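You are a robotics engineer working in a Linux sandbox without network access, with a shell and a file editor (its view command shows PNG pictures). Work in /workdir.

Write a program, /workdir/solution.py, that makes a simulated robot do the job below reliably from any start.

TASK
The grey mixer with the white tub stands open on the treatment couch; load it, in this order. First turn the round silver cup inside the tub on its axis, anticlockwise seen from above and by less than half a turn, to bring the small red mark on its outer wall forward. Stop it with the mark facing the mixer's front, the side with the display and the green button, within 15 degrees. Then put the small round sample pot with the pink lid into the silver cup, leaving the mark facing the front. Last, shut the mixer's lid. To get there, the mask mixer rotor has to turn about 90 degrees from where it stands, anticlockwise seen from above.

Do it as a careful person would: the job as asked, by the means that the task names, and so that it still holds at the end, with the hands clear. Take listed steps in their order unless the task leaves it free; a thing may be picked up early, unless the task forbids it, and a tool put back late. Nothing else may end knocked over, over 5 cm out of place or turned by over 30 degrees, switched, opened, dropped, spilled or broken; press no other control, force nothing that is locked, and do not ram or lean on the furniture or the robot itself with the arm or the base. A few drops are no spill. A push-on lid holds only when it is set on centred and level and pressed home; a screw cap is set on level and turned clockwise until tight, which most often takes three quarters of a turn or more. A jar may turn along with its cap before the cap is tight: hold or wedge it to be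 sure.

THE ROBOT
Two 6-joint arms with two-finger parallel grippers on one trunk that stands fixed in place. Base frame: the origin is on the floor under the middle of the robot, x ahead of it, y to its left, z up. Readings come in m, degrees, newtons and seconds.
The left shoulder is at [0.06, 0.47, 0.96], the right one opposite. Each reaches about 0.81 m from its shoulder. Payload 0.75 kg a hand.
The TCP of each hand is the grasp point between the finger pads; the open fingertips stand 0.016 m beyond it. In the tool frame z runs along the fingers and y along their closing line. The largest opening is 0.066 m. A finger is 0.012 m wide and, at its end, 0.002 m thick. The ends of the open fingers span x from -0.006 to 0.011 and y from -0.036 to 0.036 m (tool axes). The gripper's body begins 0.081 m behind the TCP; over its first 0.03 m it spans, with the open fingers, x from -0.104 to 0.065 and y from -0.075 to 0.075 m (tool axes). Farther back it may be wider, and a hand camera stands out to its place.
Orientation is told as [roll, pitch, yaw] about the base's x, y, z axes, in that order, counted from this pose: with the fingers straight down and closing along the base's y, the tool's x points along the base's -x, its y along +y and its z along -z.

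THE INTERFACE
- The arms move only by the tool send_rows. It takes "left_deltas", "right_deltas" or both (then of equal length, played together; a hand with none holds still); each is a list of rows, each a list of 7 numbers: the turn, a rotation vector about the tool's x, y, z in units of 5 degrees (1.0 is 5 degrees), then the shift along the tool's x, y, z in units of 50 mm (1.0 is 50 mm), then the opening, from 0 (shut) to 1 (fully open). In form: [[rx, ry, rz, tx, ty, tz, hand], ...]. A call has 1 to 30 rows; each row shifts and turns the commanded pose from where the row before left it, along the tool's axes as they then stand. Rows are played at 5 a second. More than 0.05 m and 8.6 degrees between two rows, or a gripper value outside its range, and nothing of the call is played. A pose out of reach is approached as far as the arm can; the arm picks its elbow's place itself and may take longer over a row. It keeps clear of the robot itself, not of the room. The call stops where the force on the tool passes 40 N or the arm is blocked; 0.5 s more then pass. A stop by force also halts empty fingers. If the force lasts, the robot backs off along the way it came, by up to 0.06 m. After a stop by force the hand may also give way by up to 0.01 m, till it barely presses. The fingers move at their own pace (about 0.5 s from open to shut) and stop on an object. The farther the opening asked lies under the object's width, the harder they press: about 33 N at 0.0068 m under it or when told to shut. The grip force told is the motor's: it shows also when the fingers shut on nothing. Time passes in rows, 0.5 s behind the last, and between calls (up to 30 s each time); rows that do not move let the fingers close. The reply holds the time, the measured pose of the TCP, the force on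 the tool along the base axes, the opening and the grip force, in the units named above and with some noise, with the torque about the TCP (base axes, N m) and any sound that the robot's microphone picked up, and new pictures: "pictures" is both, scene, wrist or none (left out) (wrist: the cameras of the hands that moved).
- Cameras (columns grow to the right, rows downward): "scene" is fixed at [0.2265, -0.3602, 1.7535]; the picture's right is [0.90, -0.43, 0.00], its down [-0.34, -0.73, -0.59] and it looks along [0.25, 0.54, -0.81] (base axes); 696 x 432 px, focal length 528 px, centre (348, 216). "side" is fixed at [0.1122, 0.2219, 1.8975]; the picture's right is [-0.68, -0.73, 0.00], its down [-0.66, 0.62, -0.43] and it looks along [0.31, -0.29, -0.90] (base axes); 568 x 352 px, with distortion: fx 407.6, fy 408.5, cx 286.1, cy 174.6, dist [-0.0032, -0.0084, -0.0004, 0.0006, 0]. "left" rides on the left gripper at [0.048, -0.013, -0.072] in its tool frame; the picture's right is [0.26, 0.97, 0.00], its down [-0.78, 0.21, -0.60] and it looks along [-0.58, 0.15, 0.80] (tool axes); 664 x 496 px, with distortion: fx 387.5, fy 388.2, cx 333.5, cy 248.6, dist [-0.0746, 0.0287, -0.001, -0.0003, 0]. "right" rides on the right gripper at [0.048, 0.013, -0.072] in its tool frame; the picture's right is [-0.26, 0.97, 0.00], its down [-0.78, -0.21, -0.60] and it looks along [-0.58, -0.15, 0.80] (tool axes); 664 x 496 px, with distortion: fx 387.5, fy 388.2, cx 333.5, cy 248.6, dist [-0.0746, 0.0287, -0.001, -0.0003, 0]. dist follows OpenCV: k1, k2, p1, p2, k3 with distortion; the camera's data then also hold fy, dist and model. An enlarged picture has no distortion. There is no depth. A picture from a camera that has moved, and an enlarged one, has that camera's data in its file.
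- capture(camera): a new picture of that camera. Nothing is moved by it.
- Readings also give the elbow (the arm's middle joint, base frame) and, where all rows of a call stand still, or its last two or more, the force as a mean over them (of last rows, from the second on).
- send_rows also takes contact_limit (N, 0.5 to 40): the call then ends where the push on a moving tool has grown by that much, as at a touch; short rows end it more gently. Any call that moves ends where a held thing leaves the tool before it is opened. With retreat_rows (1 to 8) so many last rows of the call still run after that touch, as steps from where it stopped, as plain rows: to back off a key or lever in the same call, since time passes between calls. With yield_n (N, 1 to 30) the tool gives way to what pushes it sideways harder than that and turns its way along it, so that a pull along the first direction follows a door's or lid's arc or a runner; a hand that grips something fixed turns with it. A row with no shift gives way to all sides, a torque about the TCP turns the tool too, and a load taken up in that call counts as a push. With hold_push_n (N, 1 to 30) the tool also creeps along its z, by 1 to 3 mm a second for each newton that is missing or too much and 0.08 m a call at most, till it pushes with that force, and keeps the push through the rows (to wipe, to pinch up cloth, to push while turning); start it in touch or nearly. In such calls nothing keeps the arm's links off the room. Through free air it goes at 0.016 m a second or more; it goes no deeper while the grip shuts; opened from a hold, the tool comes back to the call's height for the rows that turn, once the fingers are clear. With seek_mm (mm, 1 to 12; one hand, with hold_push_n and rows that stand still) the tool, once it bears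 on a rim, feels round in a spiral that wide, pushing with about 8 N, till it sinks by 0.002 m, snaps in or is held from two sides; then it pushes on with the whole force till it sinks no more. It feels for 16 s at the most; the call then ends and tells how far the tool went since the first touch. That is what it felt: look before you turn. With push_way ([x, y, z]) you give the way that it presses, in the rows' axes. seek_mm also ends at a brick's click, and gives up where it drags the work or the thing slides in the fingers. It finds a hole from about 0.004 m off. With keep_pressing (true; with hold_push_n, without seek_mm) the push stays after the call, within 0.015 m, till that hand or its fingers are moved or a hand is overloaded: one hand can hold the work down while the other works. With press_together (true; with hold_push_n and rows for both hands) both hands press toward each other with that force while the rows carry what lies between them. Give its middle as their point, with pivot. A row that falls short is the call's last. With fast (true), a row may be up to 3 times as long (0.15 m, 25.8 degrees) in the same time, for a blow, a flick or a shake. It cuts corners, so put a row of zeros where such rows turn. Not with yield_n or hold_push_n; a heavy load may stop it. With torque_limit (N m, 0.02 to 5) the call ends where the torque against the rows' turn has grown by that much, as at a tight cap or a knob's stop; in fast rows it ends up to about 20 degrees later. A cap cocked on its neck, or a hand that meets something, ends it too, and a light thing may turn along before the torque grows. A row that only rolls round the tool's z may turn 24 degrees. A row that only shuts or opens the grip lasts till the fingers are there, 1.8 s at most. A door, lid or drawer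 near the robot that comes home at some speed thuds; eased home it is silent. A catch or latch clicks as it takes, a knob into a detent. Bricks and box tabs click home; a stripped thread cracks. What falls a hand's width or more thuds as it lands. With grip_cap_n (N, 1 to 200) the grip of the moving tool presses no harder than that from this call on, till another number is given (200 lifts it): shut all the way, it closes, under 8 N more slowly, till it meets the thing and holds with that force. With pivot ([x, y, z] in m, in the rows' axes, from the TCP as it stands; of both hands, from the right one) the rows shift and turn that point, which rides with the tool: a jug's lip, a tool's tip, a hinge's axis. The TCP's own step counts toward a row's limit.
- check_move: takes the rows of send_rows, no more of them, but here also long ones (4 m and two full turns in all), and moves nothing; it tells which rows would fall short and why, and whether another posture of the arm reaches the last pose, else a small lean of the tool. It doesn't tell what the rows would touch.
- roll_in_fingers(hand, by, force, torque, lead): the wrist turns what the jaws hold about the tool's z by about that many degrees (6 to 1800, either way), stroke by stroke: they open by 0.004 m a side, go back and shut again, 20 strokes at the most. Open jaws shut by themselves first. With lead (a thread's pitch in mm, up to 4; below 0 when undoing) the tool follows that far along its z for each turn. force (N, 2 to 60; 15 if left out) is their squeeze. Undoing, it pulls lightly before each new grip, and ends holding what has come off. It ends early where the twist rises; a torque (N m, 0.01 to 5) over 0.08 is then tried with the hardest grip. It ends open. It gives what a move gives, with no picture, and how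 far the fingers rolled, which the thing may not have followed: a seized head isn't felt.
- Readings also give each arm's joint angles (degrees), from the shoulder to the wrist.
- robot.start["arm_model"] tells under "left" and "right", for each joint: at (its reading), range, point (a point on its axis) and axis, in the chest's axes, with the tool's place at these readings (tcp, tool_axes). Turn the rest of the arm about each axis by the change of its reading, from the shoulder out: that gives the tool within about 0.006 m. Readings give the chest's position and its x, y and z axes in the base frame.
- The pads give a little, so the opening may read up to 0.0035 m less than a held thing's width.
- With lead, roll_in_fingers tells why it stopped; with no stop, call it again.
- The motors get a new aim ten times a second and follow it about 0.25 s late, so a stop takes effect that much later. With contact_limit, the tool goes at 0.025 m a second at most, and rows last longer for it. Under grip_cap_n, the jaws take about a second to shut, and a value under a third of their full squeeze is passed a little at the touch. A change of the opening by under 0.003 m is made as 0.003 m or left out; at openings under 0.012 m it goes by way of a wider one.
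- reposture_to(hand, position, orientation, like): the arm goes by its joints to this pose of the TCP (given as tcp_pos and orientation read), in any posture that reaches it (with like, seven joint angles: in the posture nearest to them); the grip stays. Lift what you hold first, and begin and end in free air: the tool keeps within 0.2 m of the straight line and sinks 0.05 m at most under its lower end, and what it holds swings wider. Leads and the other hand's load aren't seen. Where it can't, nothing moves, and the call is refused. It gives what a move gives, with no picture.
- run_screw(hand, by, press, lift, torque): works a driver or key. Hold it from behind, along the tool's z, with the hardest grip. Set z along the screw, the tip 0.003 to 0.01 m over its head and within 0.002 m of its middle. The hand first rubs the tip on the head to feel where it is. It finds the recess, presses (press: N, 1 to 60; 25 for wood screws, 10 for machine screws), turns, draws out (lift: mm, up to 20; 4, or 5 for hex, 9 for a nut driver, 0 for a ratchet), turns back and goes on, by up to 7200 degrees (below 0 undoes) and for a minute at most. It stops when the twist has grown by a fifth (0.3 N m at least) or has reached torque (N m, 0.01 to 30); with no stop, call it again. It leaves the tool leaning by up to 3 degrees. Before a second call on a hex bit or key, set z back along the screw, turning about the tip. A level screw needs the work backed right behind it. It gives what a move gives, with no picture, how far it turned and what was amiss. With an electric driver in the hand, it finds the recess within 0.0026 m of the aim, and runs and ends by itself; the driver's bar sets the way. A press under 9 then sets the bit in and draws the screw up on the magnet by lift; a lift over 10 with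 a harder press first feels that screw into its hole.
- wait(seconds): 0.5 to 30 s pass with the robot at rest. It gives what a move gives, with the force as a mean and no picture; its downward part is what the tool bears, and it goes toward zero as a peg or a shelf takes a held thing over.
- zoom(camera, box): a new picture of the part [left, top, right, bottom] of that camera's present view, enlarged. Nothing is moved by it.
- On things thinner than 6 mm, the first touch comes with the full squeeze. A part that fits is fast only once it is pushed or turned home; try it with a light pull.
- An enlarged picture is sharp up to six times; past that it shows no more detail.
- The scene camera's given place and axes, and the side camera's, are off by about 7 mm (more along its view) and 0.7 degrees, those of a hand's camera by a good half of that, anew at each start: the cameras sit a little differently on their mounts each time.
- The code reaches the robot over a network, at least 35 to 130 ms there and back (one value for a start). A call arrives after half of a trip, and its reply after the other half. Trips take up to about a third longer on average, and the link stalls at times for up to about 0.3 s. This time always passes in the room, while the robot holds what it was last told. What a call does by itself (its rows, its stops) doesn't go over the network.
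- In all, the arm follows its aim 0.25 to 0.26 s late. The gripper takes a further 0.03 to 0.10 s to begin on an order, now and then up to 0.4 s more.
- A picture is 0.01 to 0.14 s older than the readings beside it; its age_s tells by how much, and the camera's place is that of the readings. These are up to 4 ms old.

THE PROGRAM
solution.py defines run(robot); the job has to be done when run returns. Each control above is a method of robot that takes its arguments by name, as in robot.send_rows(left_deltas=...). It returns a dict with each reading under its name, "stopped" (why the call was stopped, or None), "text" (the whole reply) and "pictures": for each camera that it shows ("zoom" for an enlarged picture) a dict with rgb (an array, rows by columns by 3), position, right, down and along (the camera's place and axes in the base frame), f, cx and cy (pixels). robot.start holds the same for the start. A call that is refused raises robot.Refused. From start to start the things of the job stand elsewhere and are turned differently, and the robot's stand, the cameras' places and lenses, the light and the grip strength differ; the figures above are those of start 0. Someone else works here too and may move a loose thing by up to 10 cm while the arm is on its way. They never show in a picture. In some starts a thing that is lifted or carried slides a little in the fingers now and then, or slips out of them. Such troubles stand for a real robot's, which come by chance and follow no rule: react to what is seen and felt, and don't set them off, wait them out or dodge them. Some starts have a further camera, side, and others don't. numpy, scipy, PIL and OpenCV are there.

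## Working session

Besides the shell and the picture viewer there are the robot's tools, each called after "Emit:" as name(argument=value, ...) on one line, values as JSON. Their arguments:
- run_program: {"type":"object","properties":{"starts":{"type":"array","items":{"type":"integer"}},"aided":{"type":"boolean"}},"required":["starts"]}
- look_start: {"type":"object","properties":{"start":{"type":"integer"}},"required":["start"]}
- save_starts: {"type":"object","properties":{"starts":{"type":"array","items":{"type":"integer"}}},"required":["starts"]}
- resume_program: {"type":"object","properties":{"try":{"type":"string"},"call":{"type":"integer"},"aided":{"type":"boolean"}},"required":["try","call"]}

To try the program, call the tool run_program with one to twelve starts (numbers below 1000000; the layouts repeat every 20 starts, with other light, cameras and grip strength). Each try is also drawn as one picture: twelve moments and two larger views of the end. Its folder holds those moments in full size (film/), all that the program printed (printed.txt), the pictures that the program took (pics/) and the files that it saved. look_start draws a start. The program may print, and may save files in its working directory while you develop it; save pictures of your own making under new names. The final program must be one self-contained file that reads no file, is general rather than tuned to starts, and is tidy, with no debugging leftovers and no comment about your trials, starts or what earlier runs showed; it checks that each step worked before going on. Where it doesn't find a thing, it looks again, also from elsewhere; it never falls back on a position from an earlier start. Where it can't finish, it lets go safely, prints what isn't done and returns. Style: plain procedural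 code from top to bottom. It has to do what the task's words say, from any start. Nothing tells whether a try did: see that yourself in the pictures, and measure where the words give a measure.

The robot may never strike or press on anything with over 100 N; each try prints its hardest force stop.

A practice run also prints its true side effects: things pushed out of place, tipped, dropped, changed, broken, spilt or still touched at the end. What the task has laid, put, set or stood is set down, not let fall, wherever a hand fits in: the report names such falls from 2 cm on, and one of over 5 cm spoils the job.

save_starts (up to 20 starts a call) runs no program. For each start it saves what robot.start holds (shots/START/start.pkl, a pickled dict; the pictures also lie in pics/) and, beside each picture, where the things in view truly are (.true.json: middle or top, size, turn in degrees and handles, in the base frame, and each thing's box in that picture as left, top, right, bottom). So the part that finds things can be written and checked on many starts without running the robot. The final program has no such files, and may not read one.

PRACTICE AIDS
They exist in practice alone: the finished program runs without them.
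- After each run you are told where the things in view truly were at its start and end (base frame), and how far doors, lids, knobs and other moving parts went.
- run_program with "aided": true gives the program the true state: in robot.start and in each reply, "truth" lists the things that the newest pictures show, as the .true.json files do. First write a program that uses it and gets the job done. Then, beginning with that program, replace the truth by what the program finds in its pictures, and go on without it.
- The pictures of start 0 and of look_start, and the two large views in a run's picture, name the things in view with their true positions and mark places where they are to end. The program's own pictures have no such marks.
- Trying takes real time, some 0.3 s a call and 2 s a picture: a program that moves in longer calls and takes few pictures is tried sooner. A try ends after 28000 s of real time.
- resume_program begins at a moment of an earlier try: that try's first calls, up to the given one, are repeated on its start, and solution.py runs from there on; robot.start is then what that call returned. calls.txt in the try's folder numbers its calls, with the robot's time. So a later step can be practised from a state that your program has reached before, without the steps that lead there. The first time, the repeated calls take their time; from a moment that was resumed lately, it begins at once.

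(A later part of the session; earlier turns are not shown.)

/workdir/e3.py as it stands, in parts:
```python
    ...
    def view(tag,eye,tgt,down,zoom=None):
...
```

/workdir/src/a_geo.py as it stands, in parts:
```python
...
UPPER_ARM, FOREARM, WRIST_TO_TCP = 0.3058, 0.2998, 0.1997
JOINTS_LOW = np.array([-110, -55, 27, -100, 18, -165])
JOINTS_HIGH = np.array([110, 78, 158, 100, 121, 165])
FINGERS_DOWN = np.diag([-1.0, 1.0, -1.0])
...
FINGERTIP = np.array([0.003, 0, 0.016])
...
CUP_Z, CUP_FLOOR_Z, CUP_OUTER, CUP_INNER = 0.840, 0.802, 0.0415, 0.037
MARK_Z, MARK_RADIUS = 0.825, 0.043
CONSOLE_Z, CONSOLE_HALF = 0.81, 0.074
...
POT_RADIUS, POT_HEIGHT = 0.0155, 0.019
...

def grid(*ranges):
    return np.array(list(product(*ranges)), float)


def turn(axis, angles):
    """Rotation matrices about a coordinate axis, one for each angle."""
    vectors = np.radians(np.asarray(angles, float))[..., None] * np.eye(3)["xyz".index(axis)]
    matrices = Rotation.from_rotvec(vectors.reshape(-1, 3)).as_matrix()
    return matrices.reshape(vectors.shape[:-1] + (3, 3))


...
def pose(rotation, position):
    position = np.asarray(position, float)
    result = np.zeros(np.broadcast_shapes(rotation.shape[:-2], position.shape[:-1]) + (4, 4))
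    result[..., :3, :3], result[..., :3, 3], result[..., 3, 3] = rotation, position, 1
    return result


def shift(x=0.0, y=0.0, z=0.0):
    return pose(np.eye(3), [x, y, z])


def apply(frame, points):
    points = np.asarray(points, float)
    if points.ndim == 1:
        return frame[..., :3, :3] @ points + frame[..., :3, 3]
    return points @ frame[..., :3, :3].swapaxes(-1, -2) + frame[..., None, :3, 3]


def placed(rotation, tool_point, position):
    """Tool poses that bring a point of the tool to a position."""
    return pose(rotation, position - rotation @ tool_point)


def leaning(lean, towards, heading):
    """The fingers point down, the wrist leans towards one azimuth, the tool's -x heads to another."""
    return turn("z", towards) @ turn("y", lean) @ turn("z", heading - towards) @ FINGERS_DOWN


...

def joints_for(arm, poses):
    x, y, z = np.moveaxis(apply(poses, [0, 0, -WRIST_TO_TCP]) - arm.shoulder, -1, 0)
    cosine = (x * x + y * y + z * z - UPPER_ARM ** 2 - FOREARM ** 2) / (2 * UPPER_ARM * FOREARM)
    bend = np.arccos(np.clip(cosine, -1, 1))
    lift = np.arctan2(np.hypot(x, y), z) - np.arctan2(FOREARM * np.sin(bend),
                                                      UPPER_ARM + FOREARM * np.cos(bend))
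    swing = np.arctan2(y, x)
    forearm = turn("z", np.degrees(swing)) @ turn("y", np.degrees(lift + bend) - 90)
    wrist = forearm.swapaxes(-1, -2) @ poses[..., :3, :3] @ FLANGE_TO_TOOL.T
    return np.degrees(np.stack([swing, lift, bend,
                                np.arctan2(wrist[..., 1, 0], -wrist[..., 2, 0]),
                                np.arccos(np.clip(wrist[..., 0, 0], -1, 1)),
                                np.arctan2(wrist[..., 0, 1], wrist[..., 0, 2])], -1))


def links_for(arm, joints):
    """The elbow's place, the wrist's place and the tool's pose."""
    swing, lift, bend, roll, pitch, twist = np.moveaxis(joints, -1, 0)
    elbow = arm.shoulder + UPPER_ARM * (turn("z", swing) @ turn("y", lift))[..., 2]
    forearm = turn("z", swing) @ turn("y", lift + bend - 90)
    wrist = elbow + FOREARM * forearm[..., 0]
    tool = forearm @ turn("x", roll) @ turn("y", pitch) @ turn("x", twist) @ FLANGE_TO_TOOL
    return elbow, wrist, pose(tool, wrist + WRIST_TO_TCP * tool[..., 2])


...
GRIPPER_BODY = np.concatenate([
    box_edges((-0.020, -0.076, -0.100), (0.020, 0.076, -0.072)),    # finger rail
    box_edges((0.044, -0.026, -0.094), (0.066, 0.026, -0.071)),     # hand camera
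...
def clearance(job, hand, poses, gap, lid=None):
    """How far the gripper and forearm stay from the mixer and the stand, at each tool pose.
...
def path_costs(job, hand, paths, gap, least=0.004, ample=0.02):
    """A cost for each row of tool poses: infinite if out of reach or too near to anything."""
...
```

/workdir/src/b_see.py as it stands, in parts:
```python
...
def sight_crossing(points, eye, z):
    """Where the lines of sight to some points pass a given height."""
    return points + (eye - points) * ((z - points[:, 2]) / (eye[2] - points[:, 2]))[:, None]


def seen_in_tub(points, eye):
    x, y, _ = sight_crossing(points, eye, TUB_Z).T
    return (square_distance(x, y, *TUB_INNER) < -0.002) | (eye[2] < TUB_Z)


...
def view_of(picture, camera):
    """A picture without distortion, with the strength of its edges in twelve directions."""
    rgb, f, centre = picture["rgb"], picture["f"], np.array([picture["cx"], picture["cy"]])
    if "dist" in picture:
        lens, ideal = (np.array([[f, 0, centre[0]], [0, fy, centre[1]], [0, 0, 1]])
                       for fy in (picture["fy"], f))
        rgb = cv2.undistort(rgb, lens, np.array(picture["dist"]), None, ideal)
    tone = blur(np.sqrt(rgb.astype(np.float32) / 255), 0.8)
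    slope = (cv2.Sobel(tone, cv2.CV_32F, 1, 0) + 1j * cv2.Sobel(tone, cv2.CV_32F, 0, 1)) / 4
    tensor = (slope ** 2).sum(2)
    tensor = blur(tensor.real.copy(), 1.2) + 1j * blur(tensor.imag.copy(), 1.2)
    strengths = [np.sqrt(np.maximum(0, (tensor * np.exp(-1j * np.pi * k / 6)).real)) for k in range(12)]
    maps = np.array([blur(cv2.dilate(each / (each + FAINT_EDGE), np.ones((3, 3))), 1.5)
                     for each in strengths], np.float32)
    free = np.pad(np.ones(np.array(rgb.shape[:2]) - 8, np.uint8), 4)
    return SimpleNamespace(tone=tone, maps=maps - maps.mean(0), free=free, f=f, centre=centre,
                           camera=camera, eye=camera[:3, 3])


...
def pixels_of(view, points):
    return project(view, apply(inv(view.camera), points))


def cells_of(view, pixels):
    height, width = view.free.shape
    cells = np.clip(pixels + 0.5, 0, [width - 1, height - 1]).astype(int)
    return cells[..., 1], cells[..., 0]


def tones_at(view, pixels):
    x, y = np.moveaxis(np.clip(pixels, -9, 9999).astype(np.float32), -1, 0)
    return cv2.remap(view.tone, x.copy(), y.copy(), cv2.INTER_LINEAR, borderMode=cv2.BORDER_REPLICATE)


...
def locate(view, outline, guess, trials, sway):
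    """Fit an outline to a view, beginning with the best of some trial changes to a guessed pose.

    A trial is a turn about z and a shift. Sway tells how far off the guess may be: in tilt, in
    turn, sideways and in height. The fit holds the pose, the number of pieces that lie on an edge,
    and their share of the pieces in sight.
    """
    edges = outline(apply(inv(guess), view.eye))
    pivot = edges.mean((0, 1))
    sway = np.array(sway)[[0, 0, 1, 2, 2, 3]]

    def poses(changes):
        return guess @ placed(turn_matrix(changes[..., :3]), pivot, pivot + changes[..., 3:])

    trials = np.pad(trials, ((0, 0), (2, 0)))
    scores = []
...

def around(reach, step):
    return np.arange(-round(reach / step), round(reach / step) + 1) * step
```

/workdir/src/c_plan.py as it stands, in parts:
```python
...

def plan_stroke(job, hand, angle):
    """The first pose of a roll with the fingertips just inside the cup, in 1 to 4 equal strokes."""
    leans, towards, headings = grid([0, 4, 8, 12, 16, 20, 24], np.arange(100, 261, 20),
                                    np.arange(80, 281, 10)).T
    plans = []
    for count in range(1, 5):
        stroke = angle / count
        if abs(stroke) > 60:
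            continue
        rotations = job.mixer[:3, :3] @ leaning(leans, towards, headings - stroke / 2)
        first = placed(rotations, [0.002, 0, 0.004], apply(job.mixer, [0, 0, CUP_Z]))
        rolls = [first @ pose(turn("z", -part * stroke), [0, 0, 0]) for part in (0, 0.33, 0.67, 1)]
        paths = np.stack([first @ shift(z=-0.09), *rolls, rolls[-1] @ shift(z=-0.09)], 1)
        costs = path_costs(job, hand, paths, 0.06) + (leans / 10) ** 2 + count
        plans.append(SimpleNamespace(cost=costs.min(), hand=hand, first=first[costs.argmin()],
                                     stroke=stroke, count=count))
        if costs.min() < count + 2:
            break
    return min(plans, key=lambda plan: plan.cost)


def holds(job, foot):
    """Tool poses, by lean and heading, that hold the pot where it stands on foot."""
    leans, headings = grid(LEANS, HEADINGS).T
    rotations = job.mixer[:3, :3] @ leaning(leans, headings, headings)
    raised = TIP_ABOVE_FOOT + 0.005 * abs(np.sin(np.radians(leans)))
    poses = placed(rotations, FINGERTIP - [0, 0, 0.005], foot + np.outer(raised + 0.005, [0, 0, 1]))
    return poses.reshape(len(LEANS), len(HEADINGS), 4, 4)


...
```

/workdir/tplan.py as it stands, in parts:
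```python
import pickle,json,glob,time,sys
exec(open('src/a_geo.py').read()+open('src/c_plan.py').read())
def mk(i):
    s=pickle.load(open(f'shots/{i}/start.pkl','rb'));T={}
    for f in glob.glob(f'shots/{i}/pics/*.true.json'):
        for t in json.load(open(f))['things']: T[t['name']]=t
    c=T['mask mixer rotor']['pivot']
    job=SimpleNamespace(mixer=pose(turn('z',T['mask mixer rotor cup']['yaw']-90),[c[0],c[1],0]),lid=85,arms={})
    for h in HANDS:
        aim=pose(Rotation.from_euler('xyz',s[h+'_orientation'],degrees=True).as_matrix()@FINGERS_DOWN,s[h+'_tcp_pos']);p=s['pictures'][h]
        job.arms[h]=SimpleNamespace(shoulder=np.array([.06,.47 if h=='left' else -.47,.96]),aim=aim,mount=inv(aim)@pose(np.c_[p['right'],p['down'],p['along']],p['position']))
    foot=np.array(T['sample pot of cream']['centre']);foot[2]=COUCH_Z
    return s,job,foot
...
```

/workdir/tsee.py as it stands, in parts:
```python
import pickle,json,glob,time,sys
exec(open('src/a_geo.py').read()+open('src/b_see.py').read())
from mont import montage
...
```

View /workdir/v/b.png

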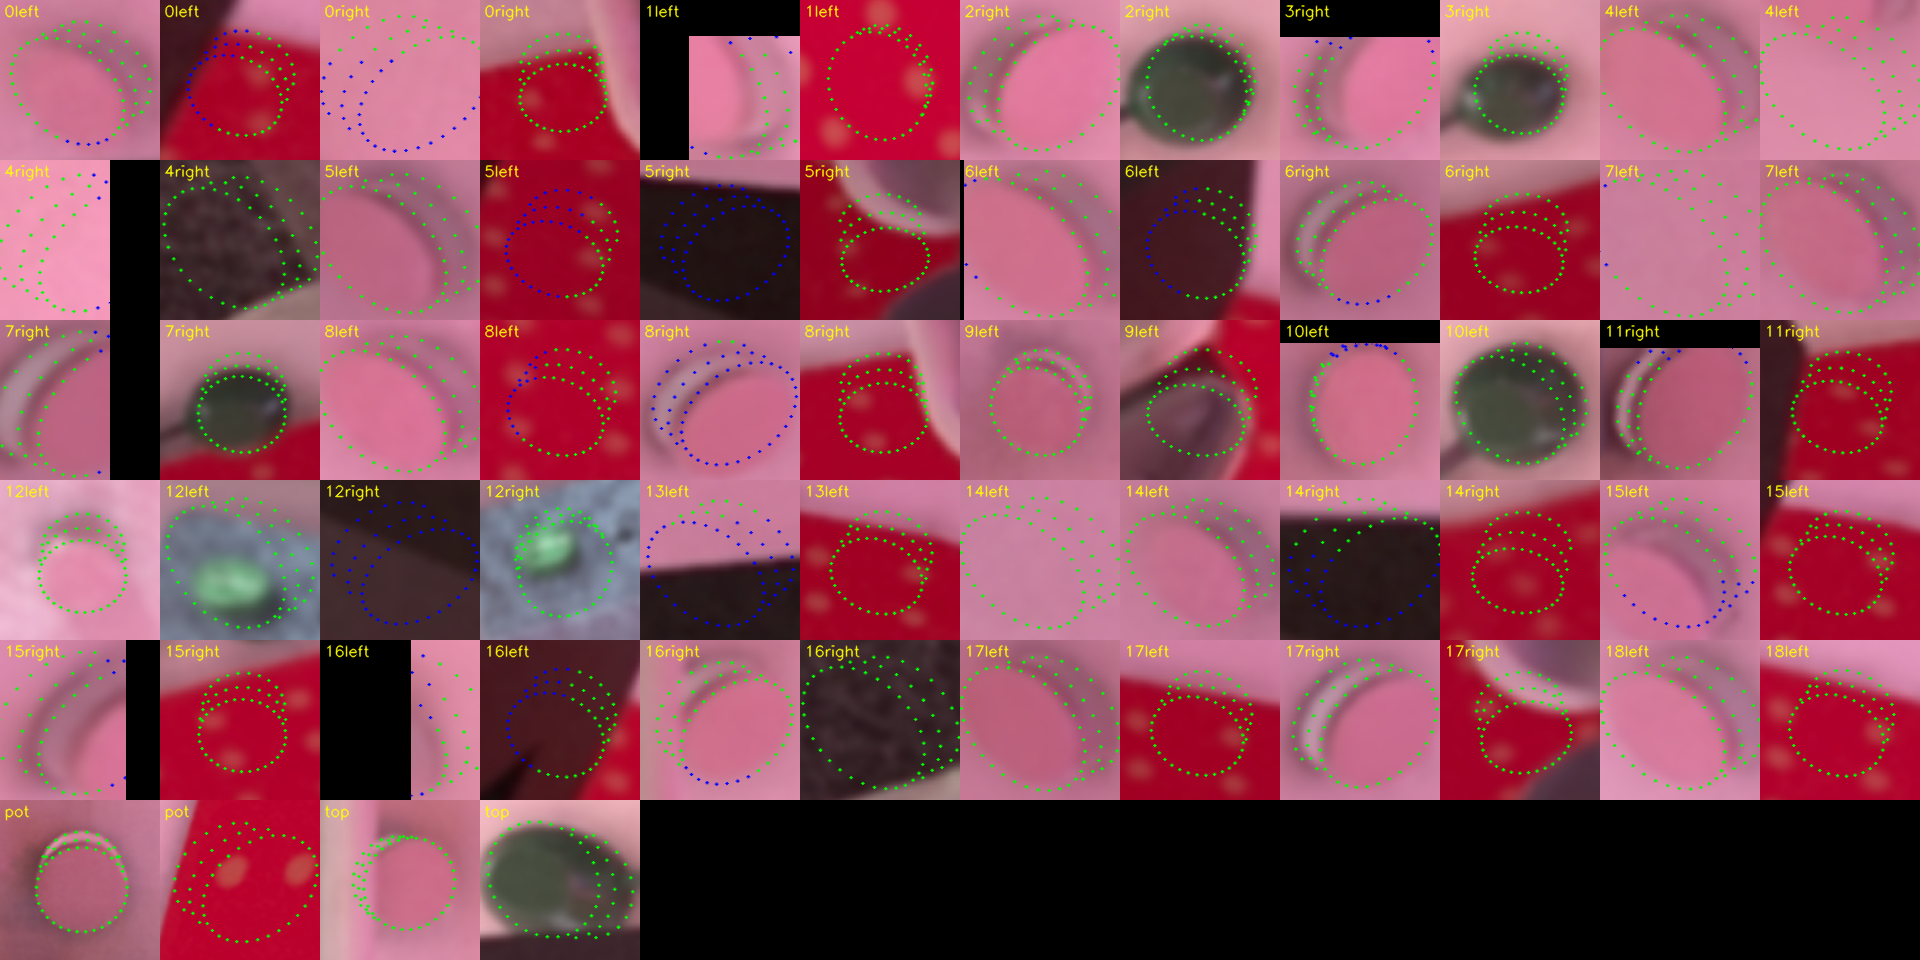

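```bash
cd /workdir && python - <<'E'
s=open('src/a_geo.py').read()
s=s.replace('''def joints_for(arm, poses):
    x, y, z''','''def as_true(arm, readings):
    return pose(arm.twist @ readings[..., :3, :3], readings[..., :3, 3] + arm.offset)


def as_read(arm, poses):
    return pose(arm.twist.T @ poses[..., :3, :3], poses[..., :3, 3] - arm.offset)


def where(arm):
    """The tool's pose: the last reading, corrected by what the hand's camera has shown."""
    return as_true(arm, arm.read)


def joints_for(arm, poses):
    poses = as_read(arm, poses)
    x, y, z''')
s=s.replace("return elbow, wrist, pose(tool, wrist + WRIST_TO_TCP * tool[..., 2])","return elbow, wrist, as_true(arm, pose(tool, wrist + WRIST_TO_TCP * tool[..., 2]))")
s=s.replace("JOINTS_LOW = np.array([-110, -55, 27, -100, 18, -165])","JOINTS_LOW = np.array([-110, -55, 27, -100, 18, -170])").replace("[110, 78, 158, 100, 121, 165])","[110, 78, 158, 100, 121, 170])\nJOINTS_AT_REST = np.array([0, -5, 70, 0, 115, 0])")
s=s.replace("(0.020, 0.076, -0.072)),    # finger rail","(0.020, 0.076, -0.078)),    # finger rail")
s=s.replace("MARK_Z, MARK_RADIUS = 0.825, 0.043","MARK_Z, MARK_RADIUS = 0.828, 0.044")
open('src/a_geo.py','w').write(s)

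s=open('src/b_see.py').read()
s=s.replace('''centre=centre,
                           camera=camera, eye=camera[:3, 3])''','''centre=centre,
                           camera=camera)''').replace("apply(inv(guess), view.eye)","apply(inv(guess), view.camera[:3, 3])")
s=s.replace('''

def around(reach, step):
    return np.arange(-round(reach / step), round(reach / step) + 1) * step
''','''

def merit(fit):
    return fit.count * fit.share


def has_pink_lid(view, fit):
    top = grid(around(0.008, 0.004), around(0.008, 0.004), [POT_HEIGHT])
    colours = tones_at(view, pixels_of(view, apply(fit.pose, top))[None])[0] ** 2
    red, green, blue = np.median(colours, 0)
    even = np.median(abs(colours[:, 0] - red)) < 0.1 * red
    return even and red > 0.15 and 0.25 * red < green < 0.85 * red and blue > 0.9 * green


def pot_in(view, middle, reach):
    """The best match of the pot within reach of a point on the surface it stands on, or None."""
    fits = []
    for x, y in grid(*[around(reach - 0.04, 0.08)] * 2):
        guess = shift(*(middle + [x, y, 0]))
        if (abs(pixels_of(view, guess[:3, 3]) - view.centre) < 1.3 * view.centre).all():
            steps = around(0.04, 3 * norm(view.camera[:3, 3] - guess[:3, 3]) / view.f)
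            fits.append(locate(view, pot_outline, guess, grid([0], steps, steps, around(0.006, 0.006)),
                               (0.01, 0.01, 0.2, 0.005)))
    fits = [fit for fit in fits if fit.share > 0.45 and fit.count > 18 and has_pink_lid(view, fit)]
    return max(fits, key=merit).pose[:3, 3] if fits else None


def mark_in(view, mixer):
    """The azimuth of the red mark in the mixer's frame, or None."""
    eye, azimuths = apply(inv(mixer), view.camera[:3, 3]), np.arange(360)
    spokes = turn("z", azimuths)[..., 0]
    points = spokes[:, None] * (MARK_RADIUS + around(0.002, 0.0005))[:, None] + [0, 0, MARK_Z]
    pixels = pixels_of(view, apply(mixer, points))
    red, green, blue = np.moveaxis(tones_at(view, pixels) ** 2, -1, 0)
    redness = np.sort((red - np.maximum(green, blue)) / (red + 0.05), 1)[:, -4:].mean(1)
    outermost = points[:, -1]
    in_sight = (seen_in_tub(outermost, eye) & (view.free[cells_of(view, pixels[:, -1])] > 0)
                & (norm(sight_crossing(outermost, eye, CUP_Z)[:, :2], axis=1) > CUP_OUTER + 0.002))
    if in_sight.sum() < 30:
        return None
    excess = np.where(in_sight, redness - np.median(redness[in_sight]), 0)
    smooth = np.mean([np.roll(excess, k) for k in range(-4, 5)], 0)
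    nearby = smooth.argmax() + np.arange(-16, 17)
    if smooth.max() < 0.15 or not in_sight[nearby[6:-6] % 360].all():
        return None
    return nearby[excess[nearby % 360] > smooth.max() / 2].mean() % 360
''')
open('src/b_see.py','w').write(s)
s=open('src/a_geo.py').read()
s=s.replace('''def grid(*ranges):''','''def around(reach, step):
    return np.arange(-round(reach / step), round(reach / step) + 1) * step


def grid(*ranges):''')
open('src/a_geo.py','w').write(s)

s=open('src/c_plan.py').read()
s=s.replace("arm.aim","where(arm)")
a=s.index('def plan_stroke');b=s.index('def holds')
s=s[:a]+'''def swung(job, tool, angles):
    """A tool pose carried round the cup's axis."""
    return job.mixer @ pose(turn("z", angles), [0, 0, 0]) @ inv(job.mixer) @ tool


def plan_stroke(job, hand, angle):
    """The first pose of a swing with the fingertips just inside the cup, in 1 to 4 equal strokes."""
    leans, skews, headings = grid([0, 4, 8, 12, 16, 20, 24], np.arange(0, 360, 15),
                                  np.arange(0, 360, 5)).T
    rotations = leaning(leans, headings + skews, headings)
    depths = np.maximum(0.012, 0.007 + 0.032 * abs(rotations[:, 2, 1]))
    first = job.mixer @ placed(rotations, FINGERTIP * [1, 0, 0], np.outer(CUP_Z + 0.016 - depths, [0, 0, 1]))
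    first = first[(leans > 0) | (skews == 0)]
    plans = []
    for count in range(int(abs(angle) // 65) + 1, 5):
        swings = np.stack([swung(job, first, part * angle / count) for part in (0, 0.33, 0.67, 1)], 1)
        paths = np.concatenate([swings[:, :1] @ shift(z=-0.09), swings, swings[:, -1:] @ shift(z=-0.09)], 1)
        costs = path_costs(job, hand, paths, 0.06) + 100 * (1 + first[:, 2, 2]) / 1.5 + count
        plans.append(SimpleNamespace(cost=costs.min(), hand=hand, first=first[costs.argmin()],
                                     stroke=angle / count, count=count))
        if costs.min() < count + 2:
            break
    return min(plans, key=lambda plan: plan.cost)


'''+s[b:]
open('src/c_plan.py','w').write(s)
s=open('tplan.py').read()
s=s.replace("aim=aim,","read=aim,twist=np.eye(3),offset=np.zeros(3),").replace(".aim",".read")
open('tplan.py','w').write(s)
E
OMP_NUM_THREADS=1 python tplan.py 0 1 9 10 5 13 2
```

```text
[ 1.000e-01 -5.100e+00  6.900e+01  0.000e+00  1.165e+02  2.000e-01] [-0.1, -16.4, 0.0, 80.4, 0.0, 116.5, -0.2] 3.929148673087468e-16
[ 5.950e+01  2.270e+01  3.600e+01 -1.000e-01  1.218e+02  5.940e+01] [59.5, 11.4, 0.0, 47.4, 0.0, 121.7, 59.4] 3.3306690738754696e-16
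0 turn r 4.3 2 lean  4@ 170 hd 140 cl  8 b 58 r -93 z0.844 | lid r [3.5, 1.4] lean 55@ 270 hd   0 cl 61 b 61
      l 6.9 lean  0@ 180 hd   0 cl122 b 62 r -34 -> lean  0@ 180 hd   0 cl 21 b 71 r -56 z0.762 [-0.11  0.16] 13.0s
      r 1.8 lean  5@ 260 hd 260 cl 25 b 37 r 162 -> lean  5@ 140 hd 140 cl 10 b 57 r -92 z0.824 None 13.7s
1 turn l inf 2 lean  0@ 180 hd 360 cl -5 b 19 r -93 z0.844 | lid l [0.8, inf] lean 45@  75 hd 294 cl 66 b 83
      l 7.5 lean 20@ 100 hd 100 cl  9 b 99 r 152 -> lean 15@ 120 hd 120 cl 10 b 48 r 140 z0.830 None 8.8s
9 turn l inf 2 lean  0@ 180 hd 360 cl -5 b  0 r -93 z0.844 | lid l [1.4, inf] lean 45@  75 hd 294 cl 66 b 54
      r 8.8 lean 25@ 140 hd 140 cl 19 b 29 r-114 -> lean 20@ 170 hd 170 cl 10 b 41 r-170 z0.834 None 4.7s
10 turn l 4.2 2 lean  4@ 155 hd 170 cl  9 b110 r 105 z0.844 | lid l [0.9, inf] lean 45@  75 hd 323 cl 65 b116
      l 8.2 lean 20@  60 hd  60 cl  7 b144 r -40 -> lean 15@ 160 hd 160 cl 10 b114 r  96 z0.830 None 16.9s
5 turn r 7.9 3 lean  8@ 210 hd 150 cl  6 b 34 r-104 z0.844 | lid r [4.1, 2.6] lean 75@ 260 hd 350 cl 64 b 61
      l 15.1 lean 15@  90 hd  90 cl 20 b 60 r-119 -> lean 15@  30 hd  30 cl 20 b 70 r -63 z0.762 [-0.11  0.16] 6.0s
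      r 9.4 lean 25@ 210 hd 210 cl 13 b 29 r-136 -> lean 20@ 180 hd 180 cl 10 b 46 r-124 z0.834 None 7.7s
13 turn r 4.6 2 lean  4@ 185 hd 140 cl  8 b 44 r -90 z0.844 | lid r [2.1, 1.5] lean 65@ 270 hd   0 cl 63 b 61
      l 7.3 lean 20@  50 hd  50 cl159 b 52 r -62 -> lean 20@ 140 hd 140 cl  6 b 32 r 163 z0.830 None 8.8s
2 turn r 4.3 2 lean  4@ 170 hd 140 cl  8 b 81 r -92 z0.844 | lid r [3.3, 0.8] lean 45@ 285 hd  15 cl 62 b 62
      r 4.0 lean 15@ 230 hd 230 cl 19 b 39 r-169 -> lean 10@ 190 hd 190 cl 11 b 88 r-138 z0.827 None 15.5s
```

```bash
cd /workdir && sed -i 's/JOINTS_LOW = np.array(\[-110, -55, 27,/JOINTS_LOW = np.array([-110, -55, 18,/' src/a_geo.py && cat > t5.py <<'E'
from tplan import *
def plan2(job,hand,angle,mode):
    leans, towards, headings = grid([0, 4, 8, 12, 16, 20], np.arange(90, 271, 15), np.arange(0, 360, 5)).T
    out=[]
    for count in (2,3,4):
        st=angle/count
        Rs=np.stack([leaning(leans,towards+(p-.5)*st*(mode==0),headings+(p-.5)*st) for p in (0,.33,.67,1)],1)
        depths=np.maximum(.012,.007+.032*abs(Rs[:,:,2,1]).max(1))
        P=job.mixer@placed(Rs,FINGERTIP*[1,0,0],np.outer(CUP_Z+.016-depths,[0,0,1])[:,None])
        paths=np.concatenate([P[:,:1]@shift(z=-.09),P,P[:,-1:]@shift(z=-.09)],1)
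        c=path_costs(job,hand,paths,.06,0.0)+(leans/10)**2
        k=c.argmin()
        out.append('%.1f l%d t%d h%d cl%.0f b%.0f'%(c[k],leans[k],towards[k],headings[k],1000*clearance(job,hand,paths[k],.06).min(),joints_for(job.arms[hand],paths[k])[:,2].min()))
    return out
for i,h in ((1,'left'),(9,'right'),(5,'right'),(10,'left')):
    s,job,foot=mk(i)
    for mode in (0,1): print(i,mode,plan2(job,h,95,mode),flush=True)
E
OMP_NUM_THREADS=1 python t5.py
```

```text
1 0 ['5.2 l12 t120 h250 cl3 b27', '4.2 l8 t105 h190 cl3 b30', '3.7 l8 t105 h230 cl4 b30']
1 1 ['3.9 l8 t105 h205 cl3 b32', '3.7 l8 t120 h110 cl4 b32', '3.7 l12 t120 h270 cl5 b39']
9 0 ['inf l0 t90 h0 cl-5 b0', 'inf l0 t90 h0 cl-5 b0', '6.2 l12 t180 h205 cl2 b22']
9 1 ['7.8 l20 t180 h355 cl1 b40', '6.8 l12 t195 h205 cl1 b21', '5.3 l12 t180 h200 cl4 b24']
5 0 ['4.2 l8 t225 h165 cl4 b27', '3.5 l8 t225 h170 cl6 b29', '3.1 l8 t210 h170 cl8 b27']
5 1 ['3.2 l12 t180 h180 cl9 b31', '3.1 l8 t195 h170 cl9 b26', '2.9 l8 t195 h175 cl10 b26']
10 0 ['1.4 l4 t165 h195 cl9 b100', '1.2 l4 t210 h165 cl10 b98', '1.2 l4 t180 h180 cl10 b100']
10 1 ['1.3 l4 t180 h170 cl9 b101', '1.2 l4 t165 h195 cl10 b102', '1.0 l4 t180 h180 cl11 b101']
```

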